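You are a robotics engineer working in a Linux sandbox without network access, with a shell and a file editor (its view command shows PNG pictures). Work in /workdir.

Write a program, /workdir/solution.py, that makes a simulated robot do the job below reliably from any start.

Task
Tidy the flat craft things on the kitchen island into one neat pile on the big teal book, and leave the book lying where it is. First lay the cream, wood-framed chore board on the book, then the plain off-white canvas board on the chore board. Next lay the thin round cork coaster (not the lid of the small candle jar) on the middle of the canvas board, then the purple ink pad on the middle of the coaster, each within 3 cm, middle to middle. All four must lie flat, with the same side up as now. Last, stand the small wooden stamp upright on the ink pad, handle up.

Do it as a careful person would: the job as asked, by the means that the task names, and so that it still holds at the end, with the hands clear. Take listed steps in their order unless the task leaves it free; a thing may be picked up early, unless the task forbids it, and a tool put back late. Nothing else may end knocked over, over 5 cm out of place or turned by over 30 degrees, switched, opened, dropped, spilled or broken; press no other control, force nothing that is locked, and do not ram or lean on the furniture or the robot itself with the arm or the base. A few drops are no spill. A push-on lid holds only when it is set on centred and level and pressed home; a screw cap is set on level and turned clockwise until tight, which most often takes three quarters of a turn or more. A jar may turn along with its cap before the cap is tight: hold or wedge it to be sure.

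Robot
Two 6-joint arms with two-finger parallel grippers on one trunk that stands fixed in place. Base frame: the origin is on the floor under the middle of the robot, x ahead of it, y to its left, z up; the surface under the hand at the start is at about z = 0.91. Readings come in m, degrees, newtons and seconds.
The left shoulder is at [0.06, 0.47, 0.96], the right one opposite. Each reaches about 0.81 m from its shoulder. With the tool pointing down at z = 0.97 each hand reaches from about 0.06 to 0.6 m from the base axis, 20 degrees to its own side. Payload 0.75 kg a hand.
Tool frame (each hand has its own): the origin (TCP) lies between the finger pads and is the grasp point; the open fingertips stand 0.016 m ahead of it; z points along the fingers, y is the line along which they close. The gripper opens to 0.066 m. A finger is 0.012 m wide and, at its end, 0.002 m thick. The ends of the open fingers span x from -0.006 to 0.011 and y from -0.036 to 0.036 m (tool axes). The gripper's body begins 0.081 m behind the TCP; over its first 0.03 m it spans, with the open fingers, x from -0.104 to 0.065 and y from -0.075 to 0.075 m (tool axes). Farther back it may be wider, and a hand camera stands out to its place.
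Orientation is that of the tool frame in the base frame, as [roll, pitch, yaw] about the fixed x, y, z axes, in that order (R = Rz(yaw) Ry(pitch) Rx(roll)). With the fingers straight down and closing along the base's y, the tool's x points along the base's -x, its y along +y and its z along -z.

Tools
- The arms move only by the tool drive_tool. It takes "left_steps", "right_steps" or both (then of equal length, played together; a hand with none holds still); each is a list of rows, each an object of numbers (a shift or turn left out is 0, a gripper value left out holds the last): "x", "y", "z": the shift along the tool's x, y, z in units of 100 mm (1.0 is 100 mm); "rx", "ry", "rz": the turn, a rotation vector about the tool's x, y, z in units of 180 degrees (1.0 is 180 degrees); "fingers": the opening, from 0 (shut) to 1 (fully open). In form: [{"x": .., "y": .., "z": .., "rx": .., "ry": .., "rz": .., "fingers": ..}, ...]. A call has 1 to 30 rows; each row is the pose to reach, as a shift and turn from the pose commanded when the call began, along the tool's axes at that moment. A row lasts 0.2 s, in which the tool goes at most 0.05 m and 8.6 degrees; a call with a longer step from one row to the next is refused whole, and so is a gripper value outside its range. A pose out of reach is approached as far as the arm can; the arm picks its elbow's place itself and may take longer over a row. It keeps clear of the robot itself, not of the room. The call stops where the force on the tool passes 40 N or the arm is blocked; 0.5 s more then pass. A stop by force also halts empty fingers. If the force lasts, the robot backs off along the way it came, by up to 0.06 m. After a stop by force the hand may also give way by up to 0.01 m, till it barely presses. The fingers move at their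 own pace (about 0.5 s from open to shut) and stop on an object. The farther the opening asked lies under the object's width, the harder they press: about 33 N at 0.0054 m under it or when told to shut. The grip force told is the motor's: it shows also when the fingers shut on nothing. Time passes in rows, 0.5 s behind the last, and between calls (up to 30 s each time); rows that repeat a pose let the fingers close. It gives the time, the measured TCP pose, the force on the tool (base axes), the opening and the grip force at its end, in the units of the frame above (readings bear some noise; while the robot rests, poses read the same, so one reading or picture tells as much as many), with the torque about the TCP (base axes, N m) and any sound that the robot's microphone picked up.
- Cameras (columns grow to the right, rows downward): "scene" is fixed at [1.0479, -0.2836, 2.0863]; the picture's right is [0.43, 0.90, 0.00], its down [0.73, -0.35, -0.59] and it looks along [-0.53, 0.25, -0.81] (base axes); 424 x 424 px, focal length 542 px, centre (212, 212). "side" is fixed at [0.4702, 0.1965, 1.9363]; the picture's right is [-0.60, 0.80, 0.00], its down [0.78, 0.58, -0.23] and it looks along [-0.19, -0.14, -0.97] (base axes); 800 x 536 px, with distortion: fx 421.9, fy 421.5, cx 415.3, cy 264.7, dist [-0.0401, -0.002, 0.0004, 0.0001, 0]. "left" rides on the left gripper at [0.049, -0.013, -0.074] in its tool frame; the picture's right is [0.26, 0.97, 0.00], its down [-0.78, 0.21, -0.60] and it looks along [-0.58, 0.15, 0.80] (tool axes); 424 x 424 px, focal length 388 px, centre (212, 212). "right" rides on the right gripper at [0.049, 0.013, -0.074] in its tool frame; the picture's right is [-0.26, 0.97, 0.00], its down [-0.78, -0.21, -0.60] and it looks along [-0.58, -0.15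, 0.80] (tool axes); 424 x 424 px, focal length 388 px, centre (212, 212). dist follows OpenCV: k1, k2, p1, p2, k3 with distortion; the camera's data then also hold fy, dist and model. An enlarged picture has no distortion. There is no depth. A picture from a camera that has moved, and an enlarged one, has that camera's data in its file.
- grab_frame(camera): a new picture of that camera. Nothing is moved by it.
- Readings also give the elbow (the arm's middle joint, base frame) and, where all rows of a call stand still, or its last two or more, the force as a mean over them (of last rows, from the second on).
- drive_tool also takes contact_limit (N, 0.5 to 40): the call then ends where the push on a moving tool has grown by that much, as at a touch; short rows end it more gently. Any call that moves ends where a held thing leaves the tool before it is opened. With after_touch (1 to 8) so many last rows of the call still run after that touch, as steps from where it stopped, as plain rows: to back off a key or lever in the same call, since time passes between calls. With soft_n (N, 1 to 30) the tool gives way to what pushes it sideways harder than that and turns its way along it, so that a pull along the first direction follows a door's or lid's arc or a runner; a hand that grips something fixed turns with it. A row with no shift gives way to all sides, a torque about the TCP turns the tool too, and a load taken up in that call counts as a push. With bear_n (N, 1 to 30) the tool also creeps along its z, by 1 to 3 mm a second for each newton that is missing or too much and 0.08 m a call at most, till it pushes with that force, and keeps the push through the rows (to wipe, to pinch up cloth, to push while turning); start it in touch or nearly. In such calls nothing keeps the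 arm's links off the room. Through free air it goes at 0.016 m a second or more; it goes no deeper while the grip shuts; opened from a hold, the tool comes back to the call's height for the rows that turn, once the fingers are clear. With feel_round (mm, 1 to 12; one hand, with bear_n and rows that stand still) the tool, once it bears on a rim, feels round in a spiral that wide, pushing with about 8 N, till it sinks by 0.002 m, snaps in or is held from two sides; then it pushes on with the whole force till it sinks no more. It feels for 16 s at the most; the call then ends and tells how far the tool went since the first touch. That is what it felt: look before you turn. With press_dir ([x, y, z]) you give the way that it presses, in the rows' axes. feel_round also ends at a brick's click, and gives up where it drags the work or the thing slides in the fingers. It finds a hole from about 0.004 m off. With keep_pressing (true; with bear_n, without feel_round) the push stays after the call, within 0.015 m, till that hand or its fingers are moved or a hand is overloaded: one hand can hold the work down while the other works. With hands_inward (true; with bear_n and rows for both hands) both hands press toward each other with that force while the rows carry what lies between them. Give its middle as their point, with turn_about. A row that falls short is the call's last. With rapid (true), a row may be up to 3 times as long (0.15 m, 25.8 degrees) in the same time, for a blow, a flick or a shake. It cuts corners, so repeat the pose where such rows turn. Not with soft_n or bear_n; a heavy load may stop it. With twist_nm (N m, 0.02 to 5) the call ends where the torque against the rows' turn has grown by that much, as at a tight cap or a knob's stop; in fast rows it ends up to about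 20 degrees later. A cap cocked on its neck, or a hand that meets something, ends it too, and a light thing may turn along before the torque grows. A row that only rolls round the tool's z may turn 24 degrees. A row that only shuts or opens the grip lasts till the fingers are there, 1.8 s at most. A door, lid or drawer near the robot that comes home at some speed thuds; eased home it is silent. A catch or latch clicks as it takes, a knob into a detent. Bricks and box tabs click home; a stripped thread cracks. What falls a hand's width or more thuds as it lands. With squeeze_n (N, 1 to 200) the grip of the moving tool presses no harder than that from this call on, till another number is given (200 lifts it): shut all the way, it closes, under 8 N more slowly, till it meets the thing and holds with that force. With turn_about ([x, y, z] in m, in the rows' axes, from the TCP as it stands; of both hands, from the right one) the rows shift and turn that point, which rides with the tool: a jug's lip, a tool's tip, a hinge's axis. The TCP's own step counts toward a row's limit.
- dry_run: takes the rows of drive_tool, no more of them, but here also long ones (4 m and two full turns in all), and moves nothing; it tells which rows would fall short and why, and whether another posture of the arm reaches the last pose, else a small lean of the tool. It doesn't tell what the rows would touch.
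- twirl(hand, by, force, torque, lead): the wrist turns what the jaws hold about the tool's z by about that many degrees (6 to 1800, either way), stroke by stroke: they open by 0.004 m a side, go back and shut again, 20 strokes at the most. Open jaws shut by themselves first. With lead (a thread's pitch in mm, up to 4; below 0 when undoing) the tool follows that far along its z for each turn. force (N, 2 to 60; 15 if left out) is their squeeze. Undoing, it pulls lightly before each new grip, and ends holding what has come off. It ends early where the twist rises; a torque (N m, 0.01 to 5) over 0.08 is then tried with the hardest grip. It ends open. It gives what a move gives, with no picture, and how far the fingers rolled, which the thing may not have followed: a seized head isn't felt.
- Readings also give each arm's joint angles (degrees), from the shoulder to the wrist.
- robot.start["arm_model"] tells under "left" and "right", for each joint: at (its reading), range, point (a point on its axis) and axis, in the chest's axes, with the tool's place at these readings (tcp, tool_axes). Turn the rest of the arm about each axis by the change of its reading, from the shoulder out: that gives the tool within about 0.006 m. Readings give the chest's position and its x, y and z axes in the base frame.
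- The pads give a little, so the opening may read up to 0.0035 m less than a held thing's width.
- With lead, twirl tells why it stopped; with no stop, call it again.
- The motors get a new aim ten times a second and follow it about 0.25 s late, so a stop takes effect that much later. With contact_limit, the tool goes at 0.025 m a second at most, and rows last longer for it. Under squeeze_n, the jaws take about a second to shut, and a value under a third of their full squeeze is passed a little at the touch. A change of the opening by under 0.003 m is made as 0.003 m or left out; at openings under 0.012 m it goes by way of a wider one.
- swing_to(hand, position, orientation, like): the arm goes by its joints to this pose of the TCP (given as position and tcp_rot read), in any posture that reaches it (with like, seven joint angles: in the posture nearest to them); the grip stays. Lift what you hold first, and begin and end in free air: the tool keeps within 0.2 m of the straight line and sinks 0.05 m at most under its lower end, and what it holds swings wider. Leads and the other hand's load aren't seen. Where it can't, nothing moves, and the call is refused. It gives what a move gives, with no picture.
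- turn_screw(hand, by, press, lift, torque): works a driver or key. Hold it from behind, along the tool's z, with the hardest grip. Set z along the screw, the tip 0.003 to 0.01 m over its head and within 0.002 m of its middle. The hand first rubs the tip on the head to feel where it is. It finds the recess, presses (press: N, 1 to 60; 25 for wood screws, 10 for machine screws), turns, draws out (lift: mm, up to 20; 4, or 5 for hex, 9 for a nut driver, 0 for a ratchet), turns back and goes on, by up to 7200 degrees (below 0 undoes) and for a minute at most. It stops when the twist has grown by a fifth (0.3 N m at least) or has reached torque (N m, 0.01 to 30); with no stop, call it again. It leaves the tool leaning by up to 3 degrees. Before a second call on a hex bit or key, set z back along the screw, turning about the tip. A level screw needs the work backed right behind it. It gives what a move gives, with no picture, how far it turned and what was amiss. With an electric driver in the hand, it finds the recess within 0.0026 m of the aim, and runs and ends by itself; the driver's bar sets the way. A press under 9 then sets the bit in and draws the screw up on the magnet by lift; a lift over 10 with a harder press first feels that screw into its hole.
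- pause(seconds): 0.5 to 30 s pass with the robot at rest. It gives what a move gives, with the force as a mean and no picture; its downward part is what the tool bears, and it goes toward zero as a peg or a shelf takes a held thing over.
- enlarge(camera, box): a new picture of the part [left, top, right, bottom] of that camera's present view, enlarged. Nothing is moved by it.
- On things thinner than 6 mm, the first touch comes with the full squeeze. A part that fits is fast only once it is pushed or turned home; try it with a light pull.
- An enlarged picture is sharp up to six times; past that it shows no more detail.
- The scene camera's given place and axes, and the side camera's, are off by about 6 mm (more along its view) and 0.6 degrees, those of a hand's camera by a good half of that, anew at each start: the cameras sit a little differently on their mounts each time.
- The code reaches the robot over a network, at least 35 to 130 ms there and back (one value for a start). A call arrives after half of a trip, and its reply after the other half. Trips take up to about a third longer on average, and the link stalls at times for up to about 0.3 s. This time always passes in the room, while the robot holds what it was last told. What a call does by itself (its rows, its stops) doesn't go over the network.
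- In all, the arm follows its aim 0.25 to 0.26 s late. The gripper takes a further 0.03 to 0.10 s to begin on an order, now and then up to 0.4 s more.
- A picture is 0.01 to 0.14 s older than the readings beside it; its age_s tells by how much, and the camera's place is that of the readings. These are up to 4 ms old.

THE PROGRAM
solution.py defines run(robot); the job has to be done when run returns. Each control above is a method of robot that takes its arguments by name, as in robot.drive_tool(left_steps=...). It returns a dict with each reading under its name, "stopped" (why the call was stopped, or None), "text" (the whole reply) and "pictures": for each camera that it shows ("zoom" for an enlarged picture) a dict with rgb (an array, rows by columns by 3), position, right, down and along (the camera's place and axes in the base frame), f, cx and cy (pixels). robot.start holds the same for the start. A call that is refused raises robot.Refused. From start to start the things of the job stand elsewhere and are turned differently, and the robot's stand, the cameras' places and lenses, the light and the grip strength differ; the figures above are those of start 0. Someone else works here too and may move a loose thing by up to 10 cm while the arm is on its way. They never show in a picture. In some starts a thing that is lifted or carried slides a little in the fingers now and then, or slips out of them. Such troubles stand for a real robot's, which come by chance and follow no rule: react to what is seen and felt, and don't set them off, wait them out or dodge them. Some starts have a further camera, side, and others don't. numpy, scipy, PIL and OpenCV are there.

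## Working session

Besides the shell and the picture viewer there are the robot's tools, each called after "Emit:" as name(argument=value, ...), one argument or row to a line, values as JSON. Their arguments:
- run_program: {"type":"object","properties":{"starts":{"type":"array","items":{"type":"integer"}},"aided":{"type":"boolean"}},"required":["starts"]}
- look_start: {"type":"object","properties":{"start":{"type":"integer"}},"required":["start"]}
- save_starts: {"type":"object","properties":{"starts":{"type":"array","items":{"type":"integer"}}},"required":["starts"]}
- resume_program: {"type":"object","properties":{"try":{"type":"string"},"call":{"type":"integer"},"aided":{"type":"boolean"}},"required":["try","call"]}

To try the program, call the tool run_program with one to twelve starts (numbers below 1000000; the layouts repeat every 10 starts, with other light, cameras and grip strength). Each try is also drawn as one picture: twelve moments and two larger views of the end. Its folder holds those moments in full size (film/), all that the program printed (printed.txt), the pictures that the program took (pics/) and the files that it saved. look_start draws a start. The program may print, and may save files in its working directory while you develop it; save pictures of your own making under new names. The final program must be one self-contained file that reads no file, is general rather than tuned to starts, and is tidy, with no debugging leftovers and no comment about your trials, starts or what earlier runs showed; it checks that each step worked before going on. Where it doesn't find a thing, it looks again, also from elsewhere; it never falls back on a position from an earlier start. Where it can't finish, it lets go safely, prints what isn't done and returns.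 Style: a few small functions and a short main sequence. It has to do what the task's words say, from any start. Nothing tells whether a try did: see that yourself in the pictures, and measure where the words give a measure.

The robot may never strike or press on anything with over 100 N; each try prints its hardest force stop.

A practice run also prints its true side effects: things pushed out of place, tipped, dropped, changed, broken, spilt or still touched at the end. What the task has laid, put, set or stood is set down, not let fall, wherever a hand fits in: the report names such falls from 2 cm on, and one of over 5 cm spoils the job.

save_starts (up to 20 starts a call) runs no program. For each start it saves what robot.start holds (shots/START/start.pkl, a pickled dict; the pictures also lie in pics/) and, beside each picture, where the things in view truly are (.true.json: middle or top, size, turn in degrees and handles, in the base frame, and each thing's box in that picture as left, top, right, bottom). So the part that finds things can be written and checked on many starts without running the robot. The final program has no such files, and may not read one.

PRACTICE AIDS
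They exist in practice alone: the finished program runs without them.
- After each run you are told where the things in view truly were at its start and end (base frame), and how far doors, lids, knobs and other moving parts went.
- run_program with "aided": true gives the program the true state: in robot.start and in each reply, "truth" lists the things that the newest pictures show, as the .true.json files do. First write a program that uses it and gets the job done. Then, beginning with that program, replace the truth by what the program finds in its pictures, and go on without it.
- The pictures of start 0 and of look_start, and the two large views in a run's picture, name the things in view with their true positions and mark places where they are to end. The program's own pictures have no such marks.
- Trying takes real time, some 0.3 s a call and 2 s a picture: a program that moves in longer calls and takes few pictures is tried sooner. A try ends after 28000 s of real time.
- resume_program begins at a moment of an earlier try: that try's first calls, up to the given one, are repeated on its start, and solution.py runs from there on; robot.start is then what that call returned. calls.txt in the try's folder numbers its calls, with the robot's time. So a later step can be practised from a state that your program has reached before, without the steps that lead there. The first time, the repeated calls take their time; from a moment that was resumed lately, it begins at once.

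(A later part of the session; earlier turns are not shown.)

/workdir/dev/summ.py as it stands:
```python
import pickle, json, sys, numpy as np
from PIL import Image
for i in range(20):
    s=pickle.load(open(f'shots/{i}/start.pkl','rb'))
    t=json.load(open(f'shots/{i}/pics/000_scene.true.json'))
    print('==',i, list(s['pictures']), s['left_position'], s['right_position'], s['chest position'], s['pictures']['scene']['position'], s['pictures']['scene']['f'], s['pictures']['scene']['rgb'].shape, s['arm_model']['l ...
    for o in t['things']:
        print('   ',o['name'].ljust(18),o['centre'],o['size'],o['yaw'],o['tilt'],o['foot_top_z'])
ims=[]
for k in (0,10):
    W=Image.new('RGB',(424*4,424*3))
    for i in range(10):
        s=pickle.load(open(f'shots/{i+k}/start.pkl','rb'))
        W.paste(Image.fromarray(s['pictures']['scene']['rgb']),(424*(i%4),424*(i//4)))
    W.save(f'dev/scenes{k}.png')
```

```bash
cd /workdir; cat shots/7/pics/000_scene.true.json; echo; sed -i "s/o\['centre'\],o\['size'\],o\['yaw'\],o\['tilt'\],o\['foot_top_z'\]/o.get('centre'),o.get('size'),o.get('yaw'),o.get('tilt'),o.get('foot_top_z')/" dev/summ.py; python3 dev/summ.py | tail -n +64
```

```text
{"time_s": 0.0, "things": [{"name": "chore board", "centre": [0.418, 0.318, 0.913], "size": [0.14, 0.2, 0.006], "yaw": 128.0, "tilt": 0, "foot_top_z": [0.91, 0.916], "box": [268, 192, 340, 229]}, {"name": "first atlas book", "centre": [0.465, 0.08, 0.924], "size": [0.028, 0.17, 0.27], "yaw": -179.0, "tilt": 90, "foot_top_z": [0.91, 0.938], "box": [200, 204, 311, 285]}, {"name": "canvas board", "centre": [0.419, -0.124, 0.912], "size": [0.21, 0.148, 0.004], "yaw": 168.0, "tilt": 0, "foot_top_z": [0.91, 0.914], "box": [141, 230, 219, 296]}, {"name": "cork coaster", "centre": [0.423, -0.301, 0.913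], "size": [0.096, 0.096, 0.006], "yaw": 98.0, "tilt": 0, "foot_top_z": [0.91, 0.916], "box": [90, 272, 132, 303]}, {"name": "ink pad", "centre": [0.611, 0.287, 0.916], "size": [0.08, 0.056, 0.012], "yaw": 130.0, "tilt": 0, "foot_top_z": [0.91, 0.922], "box": [334, 233, 358, 258]}, {"name": "chore stamp", "centre": [0.705, 0.272, 0.939], "size": [0.044, 0.024, 0.058], "yaw": 140.0, "tilt": 0, "foot_top_z": [0.91, 0.968], "box": [365, 251, 380, 276]}, {"name": "cork candle lid", "centre": [0.63, -0.265, 0.968], "size": [0.067, 0.067, 0.02], "yaw": 90.0, "tilt": 0, "foot_top_z": [0.957, 0.978], "box": [144, 309, 179, 342]}, {"name": "gadget drawer", "centre": [0.548, 0.021, 0.768], "handles": [[0.329, 0.021, 0.791]], "moves": "slides", "axis": [-1.0, 0.0, 0.0], "now": 0.0, "shut_open": [0.0, 0.42]}, {"name": "cedar candle", "centre": [0.63, -0.265, 0.935], "size": [0.07, 0.07, 0.05], "yaw": 115.0, "tilt": 0, "foot_top_z": [0.91, 0.96], "box": [144, 323, 181, 358]}]}
    chore board        [0.418, 0.318, 0.913] [0.14, 0.2, 0.006] 128.0 0 [0.91, 0.916]
    first atlas book   [0.465, 0.08, 0.924] [0.028, 0.17, 0.27] -179.0 90 [0.91, 0.938]
    canvas board       [0.419, -0.124, 0.912] [0.21, 0.148, 0.004] 168.0 0 [0.91, 0.914]
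    cork coaster       [0.423, -0.301, 0.913] [0.096, 0.096, 0.006] 98.0 0 [0.91, 0.916]
    ink pad            [0.611, 0.287, 0.916] [0.08, 0.056, 0.012] 130.0 0 [0.91, 0.922]
    chore stamp        [0.705, 0.272, 0.939] [0.044, 0.024, 0.058] 140.0 0 [0.91, 0.968]
    cork candle lid    [0.63, -0.265, 0.968] [0.067, 0.067, 0.02] 90.0 0 [0.957, 0.978]
    gadget drawer      [0.548, 0.021, 0.768] None None None None
    cedar candle       [0.63, -0.265, 0.935] [0.07, 0.07, 0.05] 115.0 0 [0.91, 0.96]
== 8 ['scene', 'right', 'left', 'side'] [0.3264, 0.263, 1.1192] [0.2837, -0.0632, 1.1175] [-0.0, -0.0001, 0.96] [ 1.1541 -0.206   1.5662] 368.0 (424, 424, 3) [0.06, 0.47, 0.0] [0.06, -0.47, 0.0]
    chore board        [0.418, 0.302, 0.913] [0.14, 0.2, 0.006] -29.0 0 [0.91, 0.916]
    first atlas book   [0.415, 0.08, 0.924] [0.028, 0.17, 0.27] -179.0 90 [0.91, 0.938]
    canvas board       [0.372, -0.107, 0.912] [0.21, 0.148, 0.004] 180.0 0 [0.91, 0.914]
    cork coaster       [0.419, -0.309, 0.913] [0.096, 0.096, 0.006] 84.0 0 [0.91, 0.916]
    ink pad            [0.619, 0.329, 0.916] [0.08, 0.056, 0.012] -38.0 0 [0.91, 0.922]
    chore stamp        [0.575, 0.242, 0.939] [0.044, 0.024, 0.058] 96.0 0 [0.91, 0.968]
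    cork candle lid    [0.58, -0.265, 0.968] [0.067, 0.067, 0.02] 90.0 0 [0.957, 0.978]
    cedar candle       [0.58, -0.265, 0.935] [0.07, 0.07, 0.05] 115.0 0 [0.91, 0.96]
== 9 ['scene', 'right', 'left', 'side'] [0.2627, 0.1242, 1.1185] [0.2761, -0.0894, 1.1183] [0.0001, 0.0, 0.9601] [ 1.1248 -0.0772  1.6171] 386.0 (424, 424, 3) [0.06, 0.47, 0.0] [0.06, -0.47, 0.0]
    chore board        [0.404, 0.263, 0.913] [0.14, 0.2, 0.006] -106.0 0 [0.91, 0.916]
    first atlas book   [0.415, 0.03, 0.924] [0.028, 0.17, 0.27] -179.0 90 [0.91, 0.938]
    canvas board       [0.39, -0.19, 0.912] [0.21, 0.148, 0.004] 90.0 0 [0.91, 0.914]
    cork coaster       [0.448, -0.356, 0.913] [0.096, 0.096, 0.006] 84.0 0 [0.91, 0.916]
    ink pad            [0.662, 0.242, 0.916] [0.08, 0.056, 0.012] -154.0 0 [0.91, 0.922]
    chore stamp        [0.624, 0.113, 0.939] [0.044, 0.024, 0.058] 41.0 0 [0.91, 0.968]
    cork candle lid    [0.58, -0.315, 0.968] [0.067, 0.067, 0.02] 90.0 0 [0.957, 0.978]
    cedar candle       [0.58, -0.315, 0.935] [0.07, 0.07, 0.05] 115.0 0 [0.91, 0.96]
== 10 ['scene', 'right', 'left', 'side'] [0.2982, 0.1917, 1.1187] [0.3, -0.4697, 1.1573] [-0.0001, -0.0, 0.96] [ 0.9606 -0.625   2.0517] 488.0 (424, 424, 3) [0.06, 0.47, 0.0] [0.06, -0.47, 0.0]
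    chore board        [0.344, 0.251, 0.913] [0.14, 0.2, 0.006] 88.0 0 [0.91, 0.916]
    first atlas book   [0.415, 0.08, 0.924] [0.028, 0.17, 0.27] -179.0 90 [0.91, 0.938]
    canvas board       [0.39, -0.131, 0.912] [0.21, 0.148, 0.004] 162.0 0 [0.91, 0.914]
    cork coaster       [0.324, -0.317, 0.913] [0.096, 0.096, 0.006] -85.0 0 [0.91, 0.916]
    ink pad            [0.624, 0.292, 0.916] [0.08, 0.056, 0.012] 5.0 0 [0.91, 0.922]
    chore stamp        [0.629, 0.12, 0.939] [0.044, 0.024, 0.058] -140.0 0 [0.91, 0.968]
    cork candle lid    [0.58, -0.265, 0.968] [0.067, 0.067, 0.02] 90.0 0 [0.957, 0.978]
    cedar candle       [0.58, -0.265, 0.935] [0.07, 0.07, 0.05] 115.0 0 [0.91, 0.96]
    hobnail glass      [0.45, -0.59, 0.804] [0.083, 0.082, 0.138] 90.0 0 [0.735, 0.873]
== 11 ['scene', 'right', 'left', 'side'] [0.306, 0.1798, 1.119] [0.2765, -0.0883, 1.1183] [0.0, 0.0, 0.96] [ 0.853  -0.32    1.7966] 342.7 (424, 424, 3) [0.06, 0.47, 0.0] [0.06, -0.47, 0.0]
    chore board        [0.385, 0.262, 0.913] [0.14, 0.2, 0.006] 135.0 0 [0.91, 0.916]
    first atlas book   [0.415, 0.03, 0.924] [0.028, 0.17, 0.27] -179.0 90 [0.91, 0.938]
    canvas board       [0.384, -0.171, 0.912] [0.21, 0.148, 0.004] -179.0 0 [0.91, 0.914]
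    cork coaster       [0.45, -0.356, 0.913] [0.096, 0.096, 0.006] -31.0 0 [0.91, 0.916]
    ink pad            [0.638, 0.266, 0.916] [0.08, 0.056, 0.012] 18.0 0 [0.91, 0.922]
    chore stamp        [0.578, 0.188, 0.939] [0.044, 0.024, 0.058] 69.0 0 [0.91, 0.968]
    cork candle lid    [0.58, -0.315, 0.968] [0.067, 0.067, 0.02] 90.0 0 [0.957, 0.978]
    cedar candle       [0.58, -0.315, 0.935] [0.07, 0.07, 0.05] 115.0 0 [0.91, 0.96]
== 12 ['scene', 'right', 'left', 'side'] [0.303, 0.185, 1.12] [0.2869, -0.0448, 1.1175] [0.0, 0.0, 0.96] [ 0.762  -0.4133  1.7545] 331.8 (424, 424, 3) [0.06, 0.47, 0.0] [0.06, -0.47, 0.0]
    chore board        [0.364, 0.285, 0.913] [0.14, 0.2, 0.006] 3.0 0 [0.91, 0.916]
    first atlas book   [0.415, 0.08, 0.924] [0.028, 0.17, 0.27] -179.0 90 [0.91, 0.938]
    canvas board       [0.342, -0.104, 0.912] [0.21, 0.148, 0.004] -4.0 0 [0.91, 0.914]
    cork coaster       [0.384, -0.301, 0.913] [0.096, 0.096, 0.006] 79.0 0 [0.91, 0.916]
    ink pad            [0.613, 0.3, 0.916] [0.08, 0.056, 0.012] 93.0 0 [0.91, 0.922]
    chore stamp        [0.609, 0.207, 0.939] [0.044, 0.024, 0.058] 14.0 0 [0.91, 0.968]
    cork candle lid    [0.58, -0.265, 0.968] [0.067, 0.067, 0.02] 90.0 0 [0.957, 0.978]
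    cedar candle       [0.58, -0.265, 0.935] [0.07, 0.07, 0.05] 115.0 0 [0.91, 0.96]
== 13 ['scene', 'right', 'left', 'side'] [0.3051, 0.1797, 1.1195] [0.2817, -0.0713, 1.1176] [0.0001, 0.0002, 0.96] [1.0567 0.0816 1.7021] 455.9 (424, 424, 3) [0.06, 0.47, 0.0] [0.06, -0.47, 0.0]
    chore board        [0.407, 0.263, 0.913] [0.14, 0.2, 0.006] 74.0 0 [0.91, 0.916]
    first atlas book   [0.465, 0.03, 0.924] [0.028, 0.17, 0.27] -179.0 90 [0.91, 0.938]
    canvas board       [0.446, -0.152, 0.912] [0.21, 0.148, 0.004] -2.0 0 [0.91, 0.914]
    cork coaster       [0.382, -0.343, 0.913] [0.096, 0.096, 0.006] -135.0 0 [0.91, 0.916]
    ink pad            [0.579, 0.233, 0.916] [0.08, 0.056, 0.012] 91.0 0 [0.91, 0.922]
    chore stamp        [0.694, 0.081, 0.939] [0.044, 0.024, 0.058] 142.0 0 [0.91, 0.968]
    gadget drawer      [0.548, -0.029, 0.768] None None None None
== 14 ['scene', 'right', 'left', 'side'] [0.297, 0.1932, 1.1194] [0.2876, -0.0399, 1.1165] [0.0002, 0.0001, 0.9599] [ 0.9459 -0.407   1.6752] 338.8 (424, 424, 3) [0.06, 0.47, 0.0] [0.06, -0.47, 0.0]
    chore board        [0.338, 0.313, 0.913] [0.14, 0.2, 0.006] 155.0 0 [0.91, 0.916]
    first atlas book   [0.415, 0.08, 0.924] [0.028, 0.17, 0.27] -179.0 90 [0.91, 0.938]
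    canvas board       [0.372, -0.139, 0.912] [0.21, 0.148, 0.004] -158.0 0 [0.91, 0.914]
    cork coaster       [0.371, -0.312, 0.913] [0.096, 0.096, 0.006] -77.0 0 [0.91, 0.916]
    ink pad            [0.624, 0.288, 0.916] [0.08, 0.056, 0.012] 33.0 0 [0.91, 0.922]
    chore stamp        [0.528, 0.281, 0.939] [0.044, 0.024, 0.058] 67.0 0 [0.91, 0.968]
    cork candle lid    [0.58, -0.265, 0.968] [0.067, 0.067, 0.02] 90.0 0 [0.957, 0.978]
    cedar candle       [0.58, -0.265, 0.935] [0.07, 0.07, 0.05] 115.0 0 [0.91, 0.96]
== 15 ['scene', 'right', 'left', 'side'] [0.3212, 0.2687, 1.1196] [0.2869, -0.0442, 1.1174] [-0.0002, 0.0001, 0.9598] [ 1.1832 -0.2326  2.0306] 545.8 (424, 424, 3) [0.06, 0.47, 0.0] [0.06, -0.47, 0.0]
    chore board        [0.351, 0.315, 0.913] [0.14, 0.2, 0.006] 163.0 0 [0.91, 0.916]
    first atlas book   [0.415, 0.08, 0.924] [0.028, 0.17, 0.27] -179.0 90 [0.91, 0.938]
    canvas board       [0.402, -0.129, 0.912] [0.21, 0.148, 0.004] -6.0 0 [0.91, 0.914]
    cork coaster       [0.313, -0.296, 0.913] [0.096, 0.096, 0.006] -3.0 0 [0.91, 0.916]
    ink pad            [0.537, 0.316, 0.916] [0.08, 0.056, 0.012] -13.0 0 [0.91, 0.922]
    chore stamp        [0.642, 0.184, 0.939] [0.044, 0.024, 0.058] 97.0 0 [0.91, 0.968]
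    cork candle lid    [0.58, -0.265, 0.968] [0.067, 0.067, 0.02] 90.0 0 [0.957, 0.978]
    cedar candle       [0.58, -0.265, 0.935] [0.07, 0.07, 0.05] 115.0 0 [0.91, 0.96]
== 16 ['scene', 'right', 'left', 'side'] [0.3847, 0.3755, 1.1196] [0.3005, -0.4703, 1.1574] [0.0, -0.0001, 0.96] [ 0.9231 -0.6304  1.5642] 347.4 (424, 424, 3) [0.06, 0.47, 0.0] [0.06, -0.47, 0.0]
    chore board        [0.379, 0.367, 0.913] [0.14, 0.2, 0.006] 71.0 0 [0.91, 0.916]
    first atlas book   [0.415, 0.13, 0.924] [0.028, 0.17, 0.27] -179.0 90 [0.91, 0.938]
    canvas board       [0.372, -0.069, 0.912] [0.21, 0.148, 0.004] -179.0 0 [0.91, 0.914]
    cork coaster       [0.452, -0.271, 0.915] [0.096, 0.096, 0.006] -84.0 2 [0.91, 0.919]
    ink pad            [0.615, 0.365, 0.916] [0.08, 0.056, 0.012] 18.0 0 [0.91, 0.922]
    chore stamp        [0.598, 0.171, 0.939] [0.044, 0.024, 0.058] 19.0 0 [0.91, 0.968]
    hobnail glass      [0.45, -0.54, 0.804] [0.083, 0.082, 0.138] 90.0 0 [0.735, 0.873]
    cork candle lid    [0.58, -0.215, 0.968] [0.067, 0.067, 0.02] 90.0 0 [0.957, 0.978]
    cedar candle       [0.58, -0.215, 0.935] [0.07, 0.07, 0.05] 115.0 0 [0.91, 0.96]
== 17 ['scene', 'right', 'left', 'side'] [0.2983, 0.1908, 1.1193] [0.2869, -0.0442, 1.1177] [-0.0, -0.0, 0.96] [1.2661 0.0598 1.5186] 455.3 (424, 424, 3) [0.06, 0.47, 0.0] [0.06, -0.47, 0.0]
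    chore board        [0.418, 0.318, 0.913] [0.14, 0.2, 0.006] 128.0 0 [0.91, 0.916]
    first atlas book   [0.465, 0.08, 0.924] [0.028, 0.17, 0.27] -179.0 90 [0.91, 0.938]
    canvas board       [0.419, -0.124, 0.912] [0.21, 0.148, 0.004] 168.0 0 [0.91, 0.914]
    cork coaster       [0.423, -0.301, 0.913] [0.096, 0.096, 0.006] 98.0 0 [0.91, 0.916]
    ink pad            [0.611, 0.287, 0.916] [0.08, 0.056, 0.012] 130.0 0 [0.91, 0.922]
    chore stamp        [0.705, 0.272, 0.939] [0.044, 0.024, 0.058] 140.0 0 [0.91, 0.968]
    cork candle lid    [0.63, -0.265, 0.968] [0.067, 0.067, 0.02] 90.0 0 [0.957, 0.978]
    gadget drawer      [0.548, 0.021, 0.768] None None None None
    cedar candle       [0.63, -0.265, 0.935] [0.07, 0.07, 0.05] 115.0 0 [0.91, 0.96]
== 18 ['scene', 'right', 'left', 'side'] [0.296, 0.1961, 1.1187] [0.2832, -0.0663, 1.1174] [0.0, -0.0002, 0.9601] [ 0.9108 -0.3631  1.7386] 337.8 (424, 424, 3) [0.06, 0.47, 0.0] [0.06, -0.47, 0.0]
    chore board        [0.418, 0.302, 0.913] [0.14, 0.2, 0.006] -29.0 0 [0.91, 0.916]
    first atlas book   [0.415, 0.08, 0.924] [0.028, 0.17, 0.27] -179.0 90 [0.91, 0.938]
    canvas board       [0.372, -0.107, 0.912] [0.21, 0.148, 0.004] 180.0 0 [0.91, 0.914]
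    cork coaster       [0.419, -0.309, 0.913] [0.096, 0.096, 0.006] 84.0 0 [0.91, 0.916]
    ink pad            [0.619, 0.329, 0.916] [0.08, 0.056, 0.012] -38.0 0 [0.91, 0.922]
    chore stamp        [0.575, 0.242, 0.939] [0.044, 0.024, 0.058] 96.0 0 [0.91, 0.968]
    cork candle lid    [0.58, -0.265, 0.968] [0.067, 0.067, 0.02] 90.0 0 [0.957, 0.978]
    cedar candle       [0.58, -0.265, 0.935] [0.07, 0.07, 0.05] 115.0 0 [0.91, 0.96]
== 19 ['scene', 'right', 'left', 'side'] [0.2635, 0.1218, 1.1188] [0.2688, -0.1084, 1.1185] [0.0001, 0.0, 0.96] [1.0774 0.2248 1.6202] 432.7 (424, 424, 3) [0.06, 0.47, 0.0] [0.06, -0.47, 0.0]
    chore board        [0.404, 0.263, 0.913] [0.14, 0.2, 0.006] -105.0 0 [0.91, 0.916]
    first atlas book   [0.415, 0.03, 0.924] [0.028, 0.17, 0.27] -179.0 90 [0.91, 0.938]
    canvas board       [0.39, -0.19, 0.912] [0.21, 0.148, 0.004] 90.0 0 [0.91, 0.914]
    cork coaster       [0.448, -0.356, 0.913] [0.096, 0.096, 0.006] 84.0 0 [0.91, 0.916]
    ink pad            [0.662, 0.242, 0.916] [0.08, 0.056, 0.012] -154.0 0 [0.91, 0.922]
    chore stamp        [0.624, 0.113, 0.939] [0.044, 0.024, 0.058] 41.0 0 [0.91, 0.968]
    cork candle lid    [0.58, -0.315, 0.968] [0.067, 0.067, 0.02] 90.0 0 [0.957, 0.978]
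    cedar candle       [0.58, -0.315, 0.935] [0.07, 0.07, 0.05] 115.0 0 [0.91, 0.96]
```

View /workdir/dev/scenes0.png

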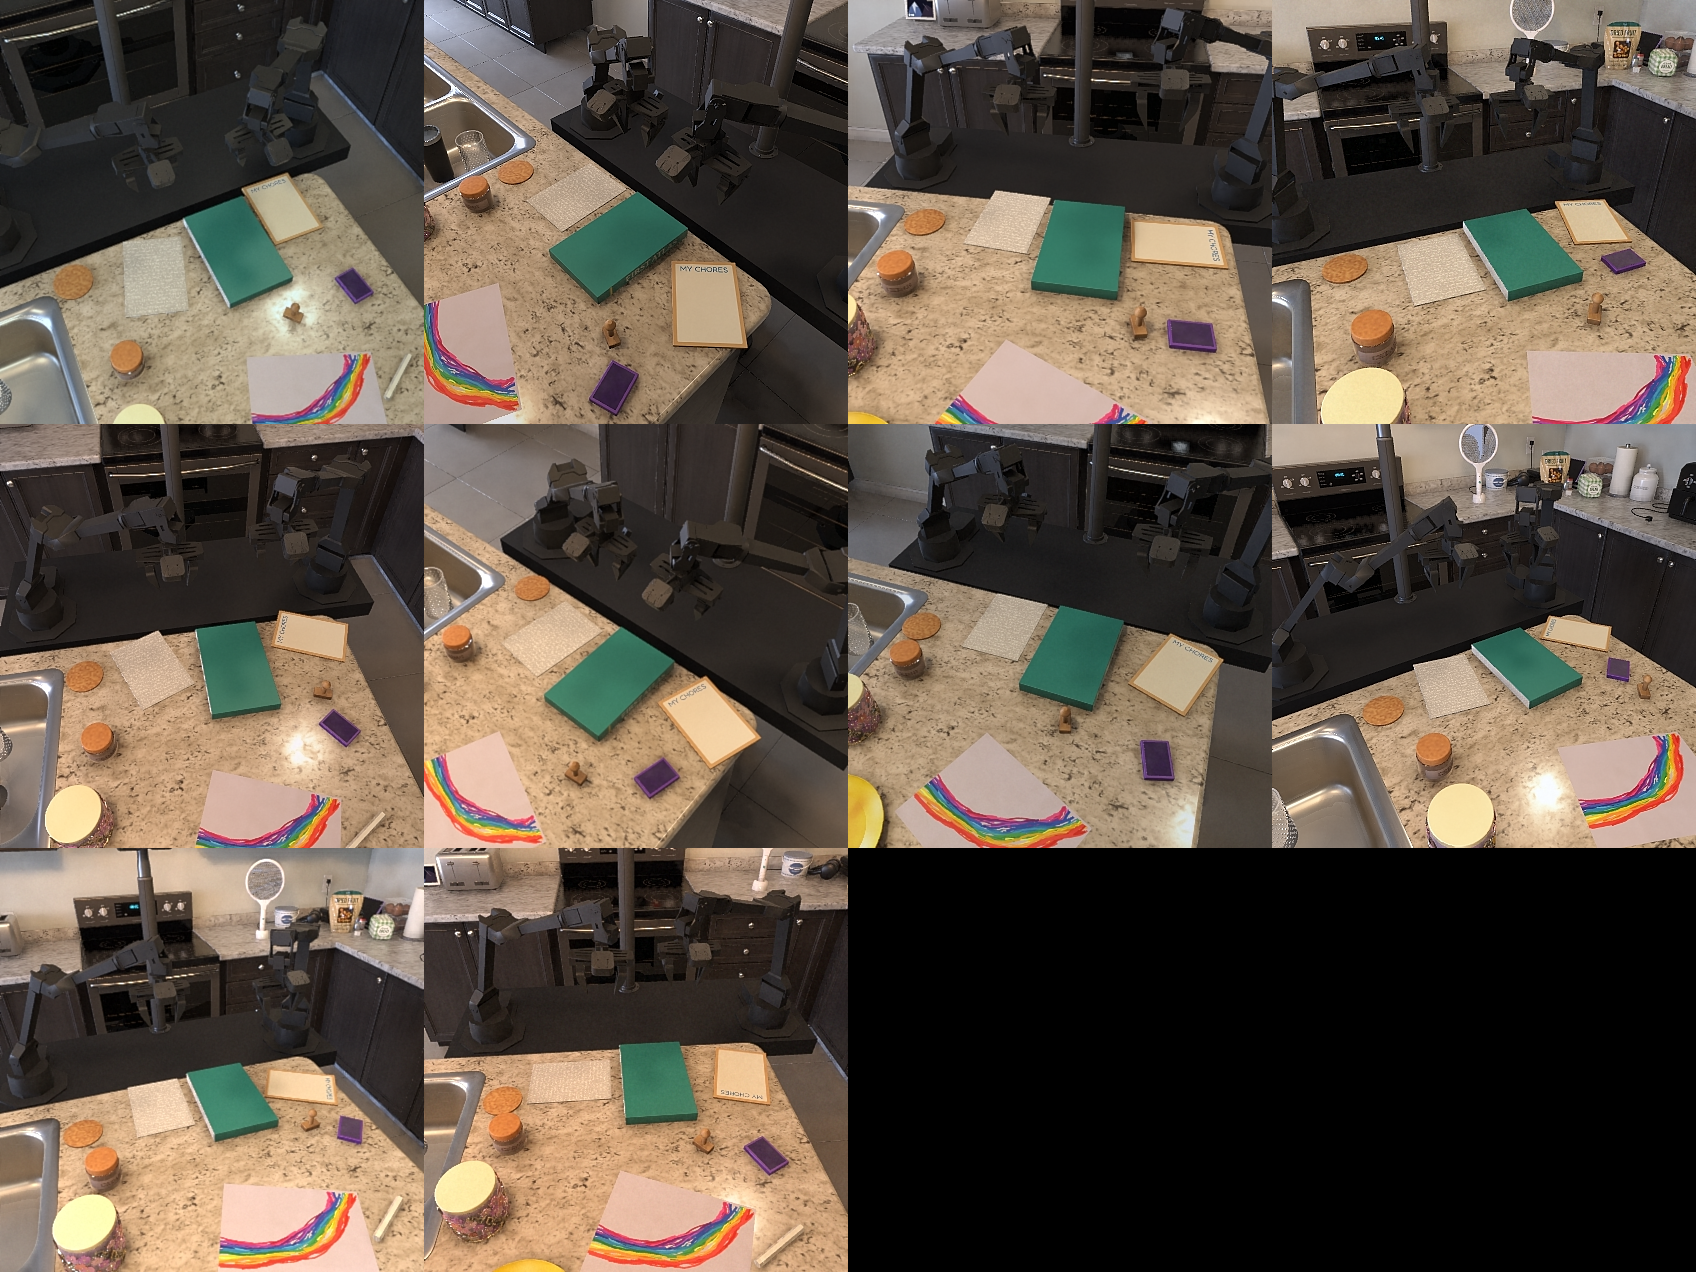

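View /workdir/dev/scenes10.png

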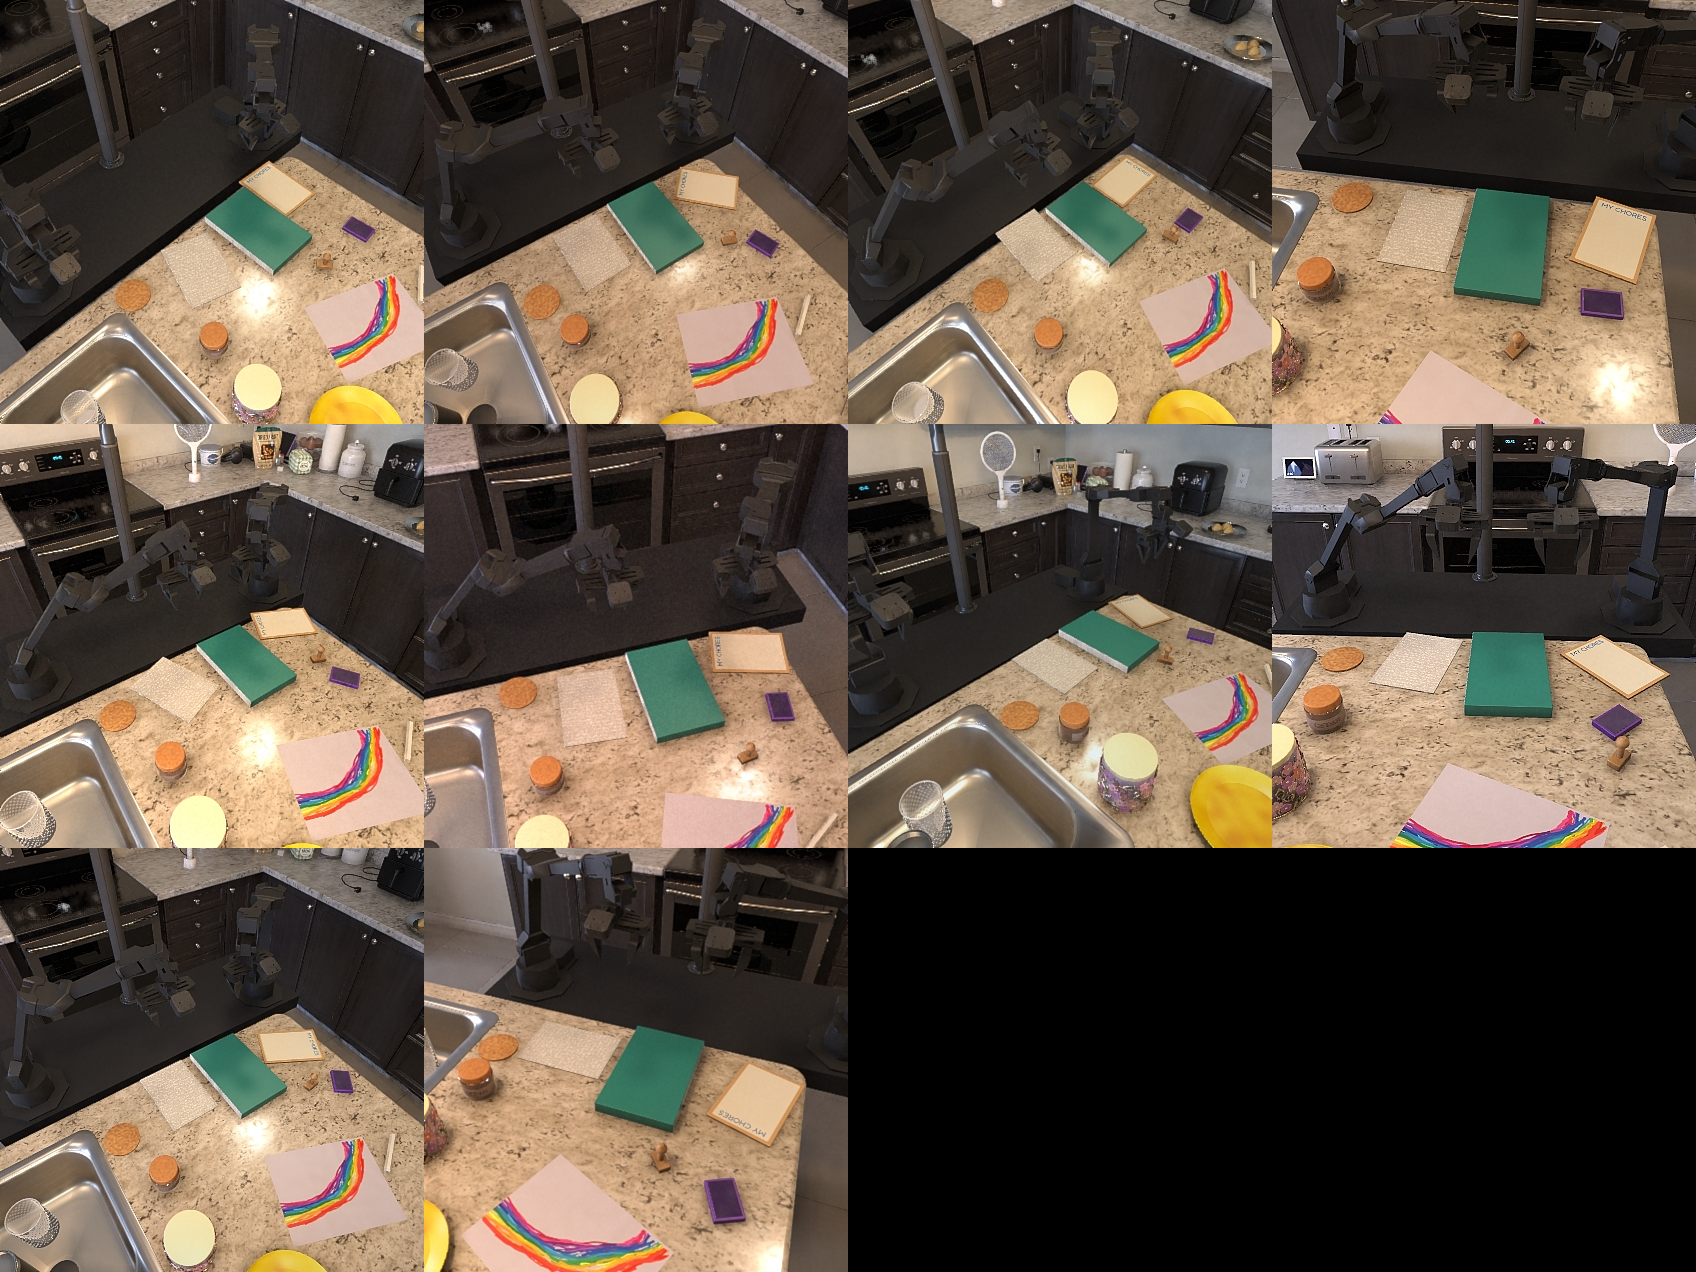

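```bash
cd /workdir; cat > dev/common.py <<'E'
import pickle, json, numpy as np, cv2
from PIL import Image
def load(i): return pickle.load(open(f'/workdir/shots/{i}/start.pkl','rb'))
def truth(i):
    t=json.load(open(f'/workdir/shots/{i}/pics/000_side.true.json'))['things']+json.load(open(f'/workdir/shots/{i}/pics/000_scene.true.json'))['things']
    return {o['name']:o for o in t}
def project(p,P):
    P=np.asarray(P,float)-p['position']
    x=P@p['right']; y=P@p['down']; z=P@p['along']
    x=x/z; y=y/z
    if 'dist' in p:
        k1,k2,p1,p2,k3=p['dist']; r2=x*x+y*y
        k=1+k1*r2+k2*r2*r2+k3*r2**3
        x,y=x*k+2*p1*x*y+p2*(r2+2*x*x), y*k+p1*(r2+2*y*y)+2*p2*x*y
    return np.stack([p['f']*x+p['cx'],p.get('fy',p['f'])*y+p['cy']],-1)
def ortho(p,z,x0=0.0,x1=0.8,y0=-0.65,y1=0.65,res=0.001):
    xs=np.arange(x1,x0,-res); ys=np.arange(y1,y0,-res)
    X,Y=np.meshgrid(xs,ys,indexing='ij')
    uv=project(p,np.stack([X,Y,np.full_like(X,z)],-1)).astype(np.float32)-0.5
    return cv2.remap(p['rgb'],uv[...,0],uv[...,1],cv2.INTER_CUBIC)
def grid(im,x0=0.0,x1=0.8,y0=-0.65,y1=0.65,res=0.001):
    im=im.copy()
    for x in np.arange(np.ceil(x0*10)/10,x1,0.1):
        r=int((x1-x)/res); cv2.line(im,(0,r),(im.shape[1],r),(0,255,255),1); cv2.putText(im,f'{x:.1f}',(2,r-2),0,0.5,(0,255,255))
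    for y in np.arange(np.ceil(y0*10)/10,y1,0.1):
        c=int((y1-y)/res); cv2.line(im,(c,0),(c,im.shape[0]),(0,255,255),1); cv2.putText(im,f'{y:.1f}',(c+2,12),0,0.5,(0,255,255))
    return im
E
cat > dev/o1.py <<'E'
import sys; sys.path.insert(0,'dev')
from common import *
s=load(0)
g=lambda a:(255*(a/255.)**0.6).astype(np.uint8)
a=grid(g(ortho(s['pictures']['side'],0.91)))
s=load(13)
b=grid(g(ortho(s['pictures']['scene'],0.91)))
Image.fromarray(np.vstack([a,b])).save('dev/o.png')
E
python3 dev/o1.py
```

```text
(no output)
```

View /workdir/dev/o.png

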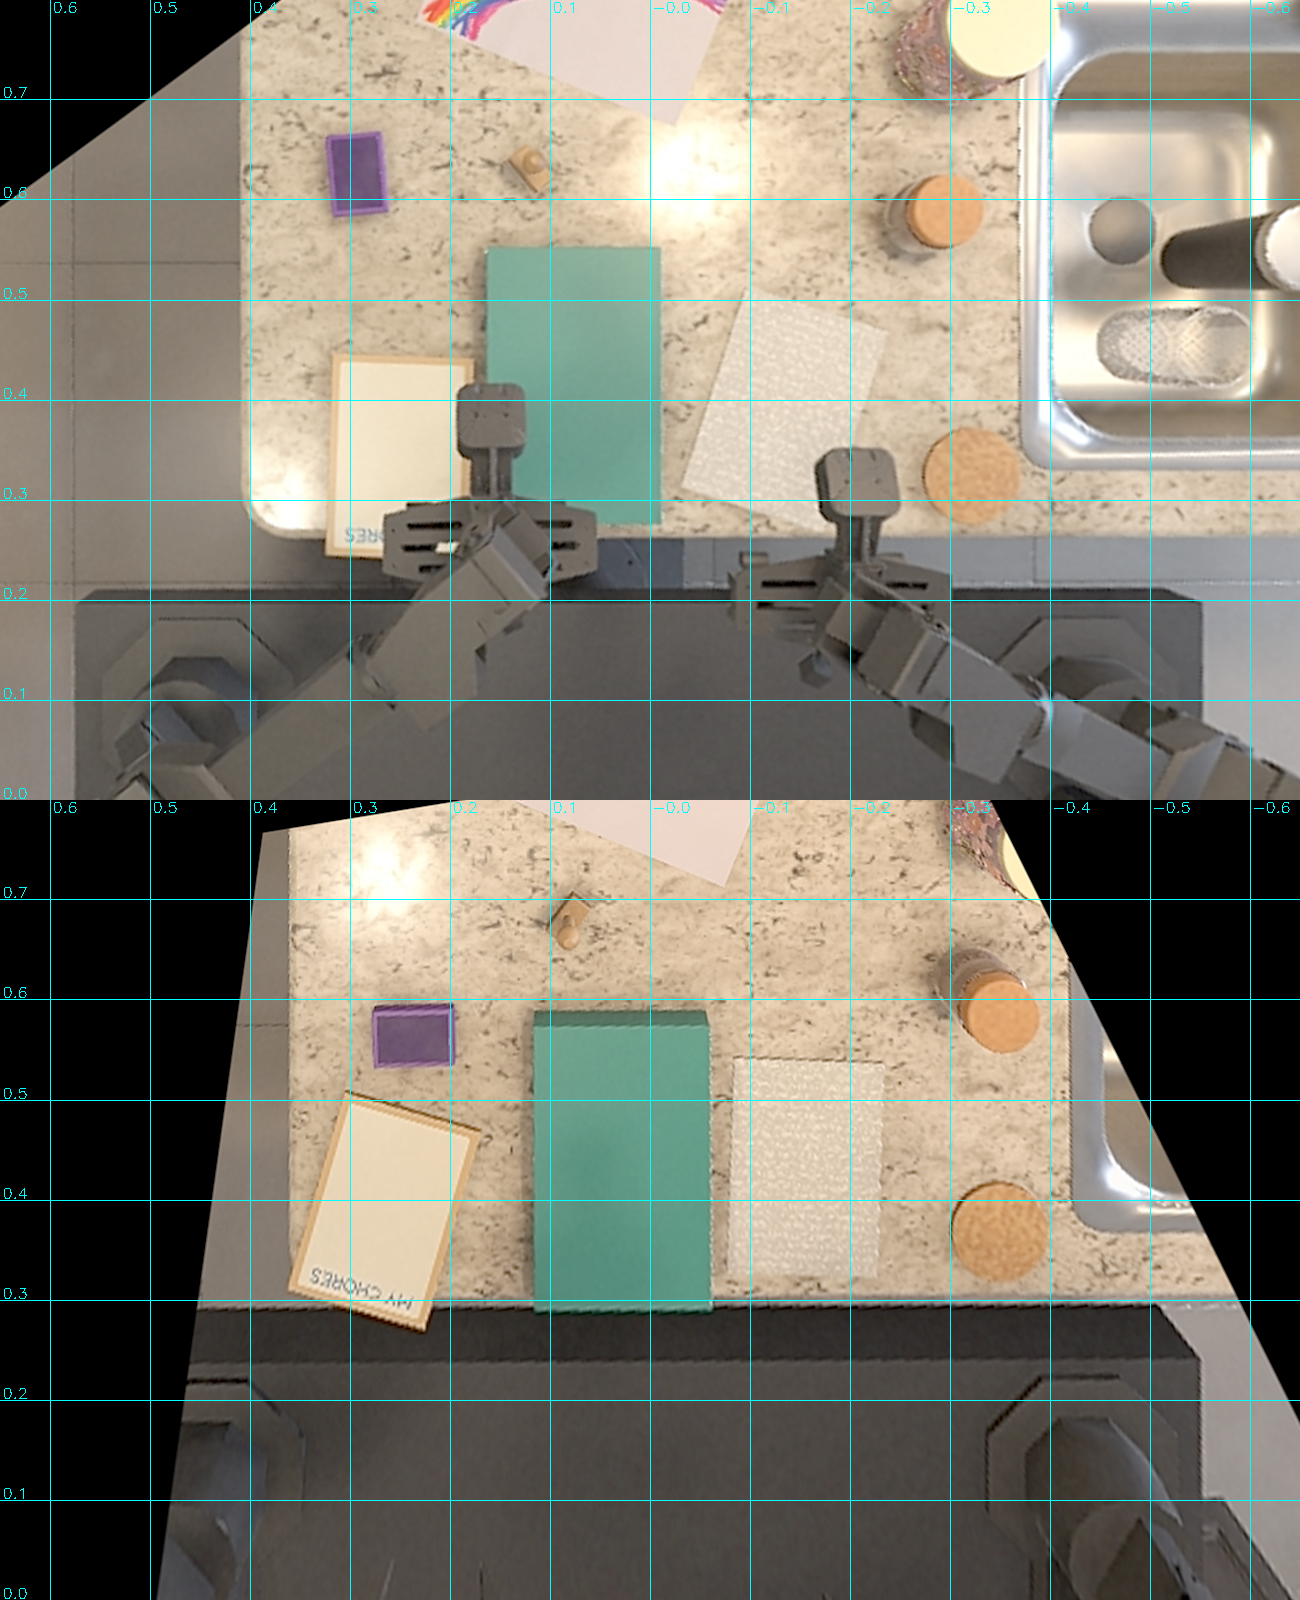

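```bash
cd /workdir; cat > dev/camerr.py <<'E'
import sys; sys.path.insert(0,'dev')
from common import *
from scipy.spatial.transform import Rotation as Rot
from scipy.optimize import least_squares
def corners(o):
    c=np.array(o['centre']); s=o['size']; a=np.radians(o['yaw'])
    if 'book' in o['name']: s=[s[2],s[1],s[0]]
    R=Rot.from_euler('z',a).as_matrix()
    if 'coaster' in o['name'] or 'candle' in o['name']:
        t=np.linspace(0,6.283,40)
        return c+np.array([[s[0]/2*np.cos(k),s[0]/2*np.sin(k),z*s[2]/2] for k in t for z in(-1,1)])
    return c+np.array([[x*s[0]/2,y*s[1]/2,z*s[2]/2] for x in(-1,1) for y in(-1,1) for z in(-1,1)])@R.T
for i in range(0,20):
    s=load(i)
    out=f'{i} '
    for cam in('left','right','scene'):
        p=s['pictures'][cam]
        T=[o for o in json.load(open(f'shots/{i}/pics/000_{cam}.true.json'))['things'] if 'box' in o and 'size' in o and 'stamp' not in o['name'] and 'glass' not in o['name']]
        def res(v):
            q=dict(p); R=Rot.from_rotvec(v[:3]).as_matrix()
            for k in('right','down','along'): q[k]=R@p[k]
            q['position']=p['position']+v[3:]
            r=[]
            for o in T:
                uv=project(q,corners(o)); b=np.r_[uv.min(0),uv.max(0)]
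                for k in range(4):
                    if 0<o['box'][k]<424: r.append(b[k]-o['box'][k])
            return np.r_[r,v[:3]*10,v[3:]*50]
        f=least_squares(res,np.zeros(6))
        out+=f'| {cam} n={len(f.fun)-6} rms={np.std(f.fun):.1f} rot={np.degrees(f.x[:3]).round(1)} d={(f.x[3:]*1000).round(0)} '
    print(out)
E
python3 dev/camerr.py
cat > solution.py <<'E'
import numpy as np, pickle
from PIL import Image
def run(robot):
    print(robot.start.keys())
    r=robot.drive_tool(left_steps=[{'z':0.2*k} for k in range(1,5)])
    print(r['text']); print(r.keys(), list(r['pictures']))
    r=robot.drive_tool(left_steps=[{'z':0.0,'fingers':0}]*3)
    print(r['text'], list(r['pictures']))
    r=robot.drive_tool(left_steps=[{'z':0.1*k} for k in range(1,16)],contact_limit=6)
    print(r['text'], list(r['pictures']))
    r=robot.pause(seconds=0.5)
    print(r['text'], list(r['pictures']))
    r=robot.grab_frame(camera='left')
    print(r['text'], list(r['pictures']))
    r=robot.enlarge(camera='scene',box=[200,130,340,270])
    print(r['text'], {k:{a:(b if a!='rgb' else b.shape) for a,b in v.items()} for k,v in r['pictures'].items()})
    r=robot.drive_tool(left_steps=[{'z':-0.1*k} for k in range(1,6)])
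    print(r['text'], list(r['pictures']))
    r=robot.dry_run(left_steps=[{'z':-0.1,'x':-5}])
    print(r)
E
```

```text
0 | left n=8 rms=0.4 rot=[ 1.4  3.2 -0.1] d=[ 4.  6. 14.] | right n=17 rms=8.5 rot=[ 0.5 -5.7 -0.4] d=[-29.   1. -16.] | scene n=28 rms=1.2 rot=[-0.4 -0.5  0.2] d=[-10.   6.  -6.] 
1 | left n=9 rms=0.5 rot=[ 0.3  1.8 -1.9] d=[0. 5. 5.] | right n=9 rms=12.3 rot=[-1.9 -1.8 -2.2] d=[-11.   4.   2.] | scene n=28 rms=0.7 rot=[-0.8  0.1 -0.3] d=[7. 2. 9.] 
2 | left n=10 rms=0.3 rot=[ 1.2 -1.2  1.3] d=[-3. -6.  4.] | right n=13 rms=2.2 rot=[ 1.5 -0.3  2.3] d=[ -5. -13.  -6.] | scene n=28 rms=0.9 rot=[-0.5 -0.  -0.1] d=[3. 3. 4.] 
3 | left n=10 rms=0.6 rot=[ 0.6  1.1 -7.1] d=[-0. -5.  6.] | right n=13 rms=11.1 rot=[ 5.2 -5.7  2.2] d=[-47. -18. -43.] | scene n=24 rms=0.6 rot=[ 0.  -0.5 -0.2] d=[ 2.  3. -5.] 
4 | left n=8 rms=1.9 rot=[ 4.4  3.4 -0.9] d=[ 27. -18.  10.] | right n=15 rms=10.9 rot=[-0.6 -6.6  0.5] d=[-39.  15. -24.] | scene n=28 rms=0.9 rot=[-0.6  0.3 -0.2] d=[ 3.  6. 14.] 
5 | left n=8 rms=4.4 rot=[ 4.7 17.8 -0.3] d=[ 88. -36.  45.] | right n=14 rms=2.0 rot=[ 0.3 -3.8 -0.5] d=[-15.   0.  -6.] | scene n=28 rms=1.0 rot=[0.1 0.2 0. ] d=[ 6.  1. 13.] 
6 | left n=8 rms=0.5 rot=[ 0.8  0.4 -1.7] d=[ 1.  2. -6.] | right n=17 rms=5.8 rot=[-1.6  2.4  3.4] d=[-20.   9.  -0.] | scene n=28 rms=1.0 rot=[ 0.1 -0.5 -0.3] d=[6. 7. 6.] 
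7 | left n=11 rms=1.8 rot=[ 2.2  3.7 -3.1] d=[ 9. -1. 30.] | right n=19 rms=15.1 rot=[-0.7 -2.5 -1.9] d=[-29.  -6.  -2.] | scene n=28 rms=1.6 rot=[-0.3 -0.1  0.1] d=[-0.  6.  7.] 
8 | left n=9 rms=3.2 rot=[ 1.8 -3.4 -0.3] d=[ -8. -13.   2.] | right n=16 rms=8.4 rot=[  6.1 -10.2   1.7] d=[-67. -22. -45.] | scene n=28 rms=1.2 rot=[-0.8  1.   0.1] d=[ 9. 15.  6.] 
9 | left n=9 rms=0.3 rot=[-2.1  0.9  3. ] d=[-2. -6.  5.] | right n=17 rms=15.7 rot=[-3.5 -5.4 -0.6] d=[-17.   3. -30.] | scene n=28 rms=1.0 rot=[-0.7  0.3  0.6] d=[12. 13.  3.] 
10 | left n=9 rms=0.3 rot=[1.4 2.2 0.8] d=[2. 2. 6.] | right n=2 rms=0.1 rot=[-1.6 -0.4 -0.5] d=[ 1. -3. -1.] | scene n=28 rms=2.0 rot=[-1.7 -0.7 -0.3] d=[-15.  14.  22.] 
11 | left n=9 rms=0.5 rot=[ 0.1  1.9 -2.5] d=[-1.  7.  7.] | right n=17 rms=12.3 rot=[ 4.8 -8.5  3.2] d=[-36. -37. -36.] | scene n=28 rms=0.9 rot=[-0.6 -0.4  0.1] d=[-1. 11. 12.] 
12 | left n=8 rms=0.6 rot=[2.7 3.  0.5] d=[16. -8. 23.] | right n=16 rms=14.3 rot=[-2.2 -0.3  0.8] d=[-8. 13.  5.] | scene n=28 rms=2.2 rot=[-1.3 -1.5  0.6] d=[-6. 16. 31.] 
13 | left n=10 rms=1.5 rot=[-0.6 -0.5 -9.3] d=[-1. 19. -9.] | right n=7 rms=2.1 rot=[2.8 2.8 3.1] d=[ -9. -16.   3.] | scene n=20 rms=0.4 rot=[-0.1 -0.1 -0. ] d=[ 4.  1. -6.] 
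14 | left n=8 rms=2.1 rot=[ 5.3  3.9 -0.6] d=[ 29. -20.   5.] | right n=12 rms=4.2 rot=[ 5.2 -4.3  2. ] d=[-61. -12.  29.] | scene n=28 rms=1.6 rot=[-0.4 -0.4 -0.6] d=[-9. 13.  9.] 
15 | left n=8 rms=0.6 rot=[-3.4  1.8 -0.5] d=[-10.   7.   6.] | right n=14 rms=2.1 rot=[ 0.1 -4.2 -0. ] d=[-11.  -3. -17.] | scene n=28 rms=1.4 rot=[-0.4 -0.2 -0.1] d=[-13.   6.  12.] 
16 | left n=7 rms=0.8 rot=[ 0.9  3.5 -5.3] d=[-5. 17. 35.] | right n=0 rms=0.0 rot=[0. 0. 0.] d=[0. 0. 0.] | scene n=28 rms=1.4 rot=[-0.2 -0.9 -0.1] d=[ 2.  3. 10.] 
17 | left n=11 rms=1.9 rot=[ 1.5  3.8 -3.6] d=[ 9.  1. 27.] | right n=14 rms=5.4 rot=[ 0.4 -2.  -0.2] d=[-23. -10.  -2.] | scene n=28 rms=1.0 rot=[-0.4 -0.2 -0.1] d=[ 4.  9. -1.] 
18 | left n=10 rms=0.6 rot=[ 1.5 -3.2 -1.6] d=[-5.  2. -5.] | right n=17 rms=14.5 rot=[ 0.7 -6.9 -0.2] d=[-82.  20. -15.] | scene n=28 rms=1.1 rot=[-0.5 -1.2 -0. ] d=[-9. 14. 15.] 
19 | left n=9 rms=0.5 rot=[-1.7  1.   2.8] d=[-4. -6.  8.] | right n=14 rms=1.5 rot=[-2.9 -1.7  1. ] d=[ -2. -10.  -4.] | scene n=28 rms=1.0 rot=[-0.   0.2  0.3] d=[-2.  2. -3.] 
```

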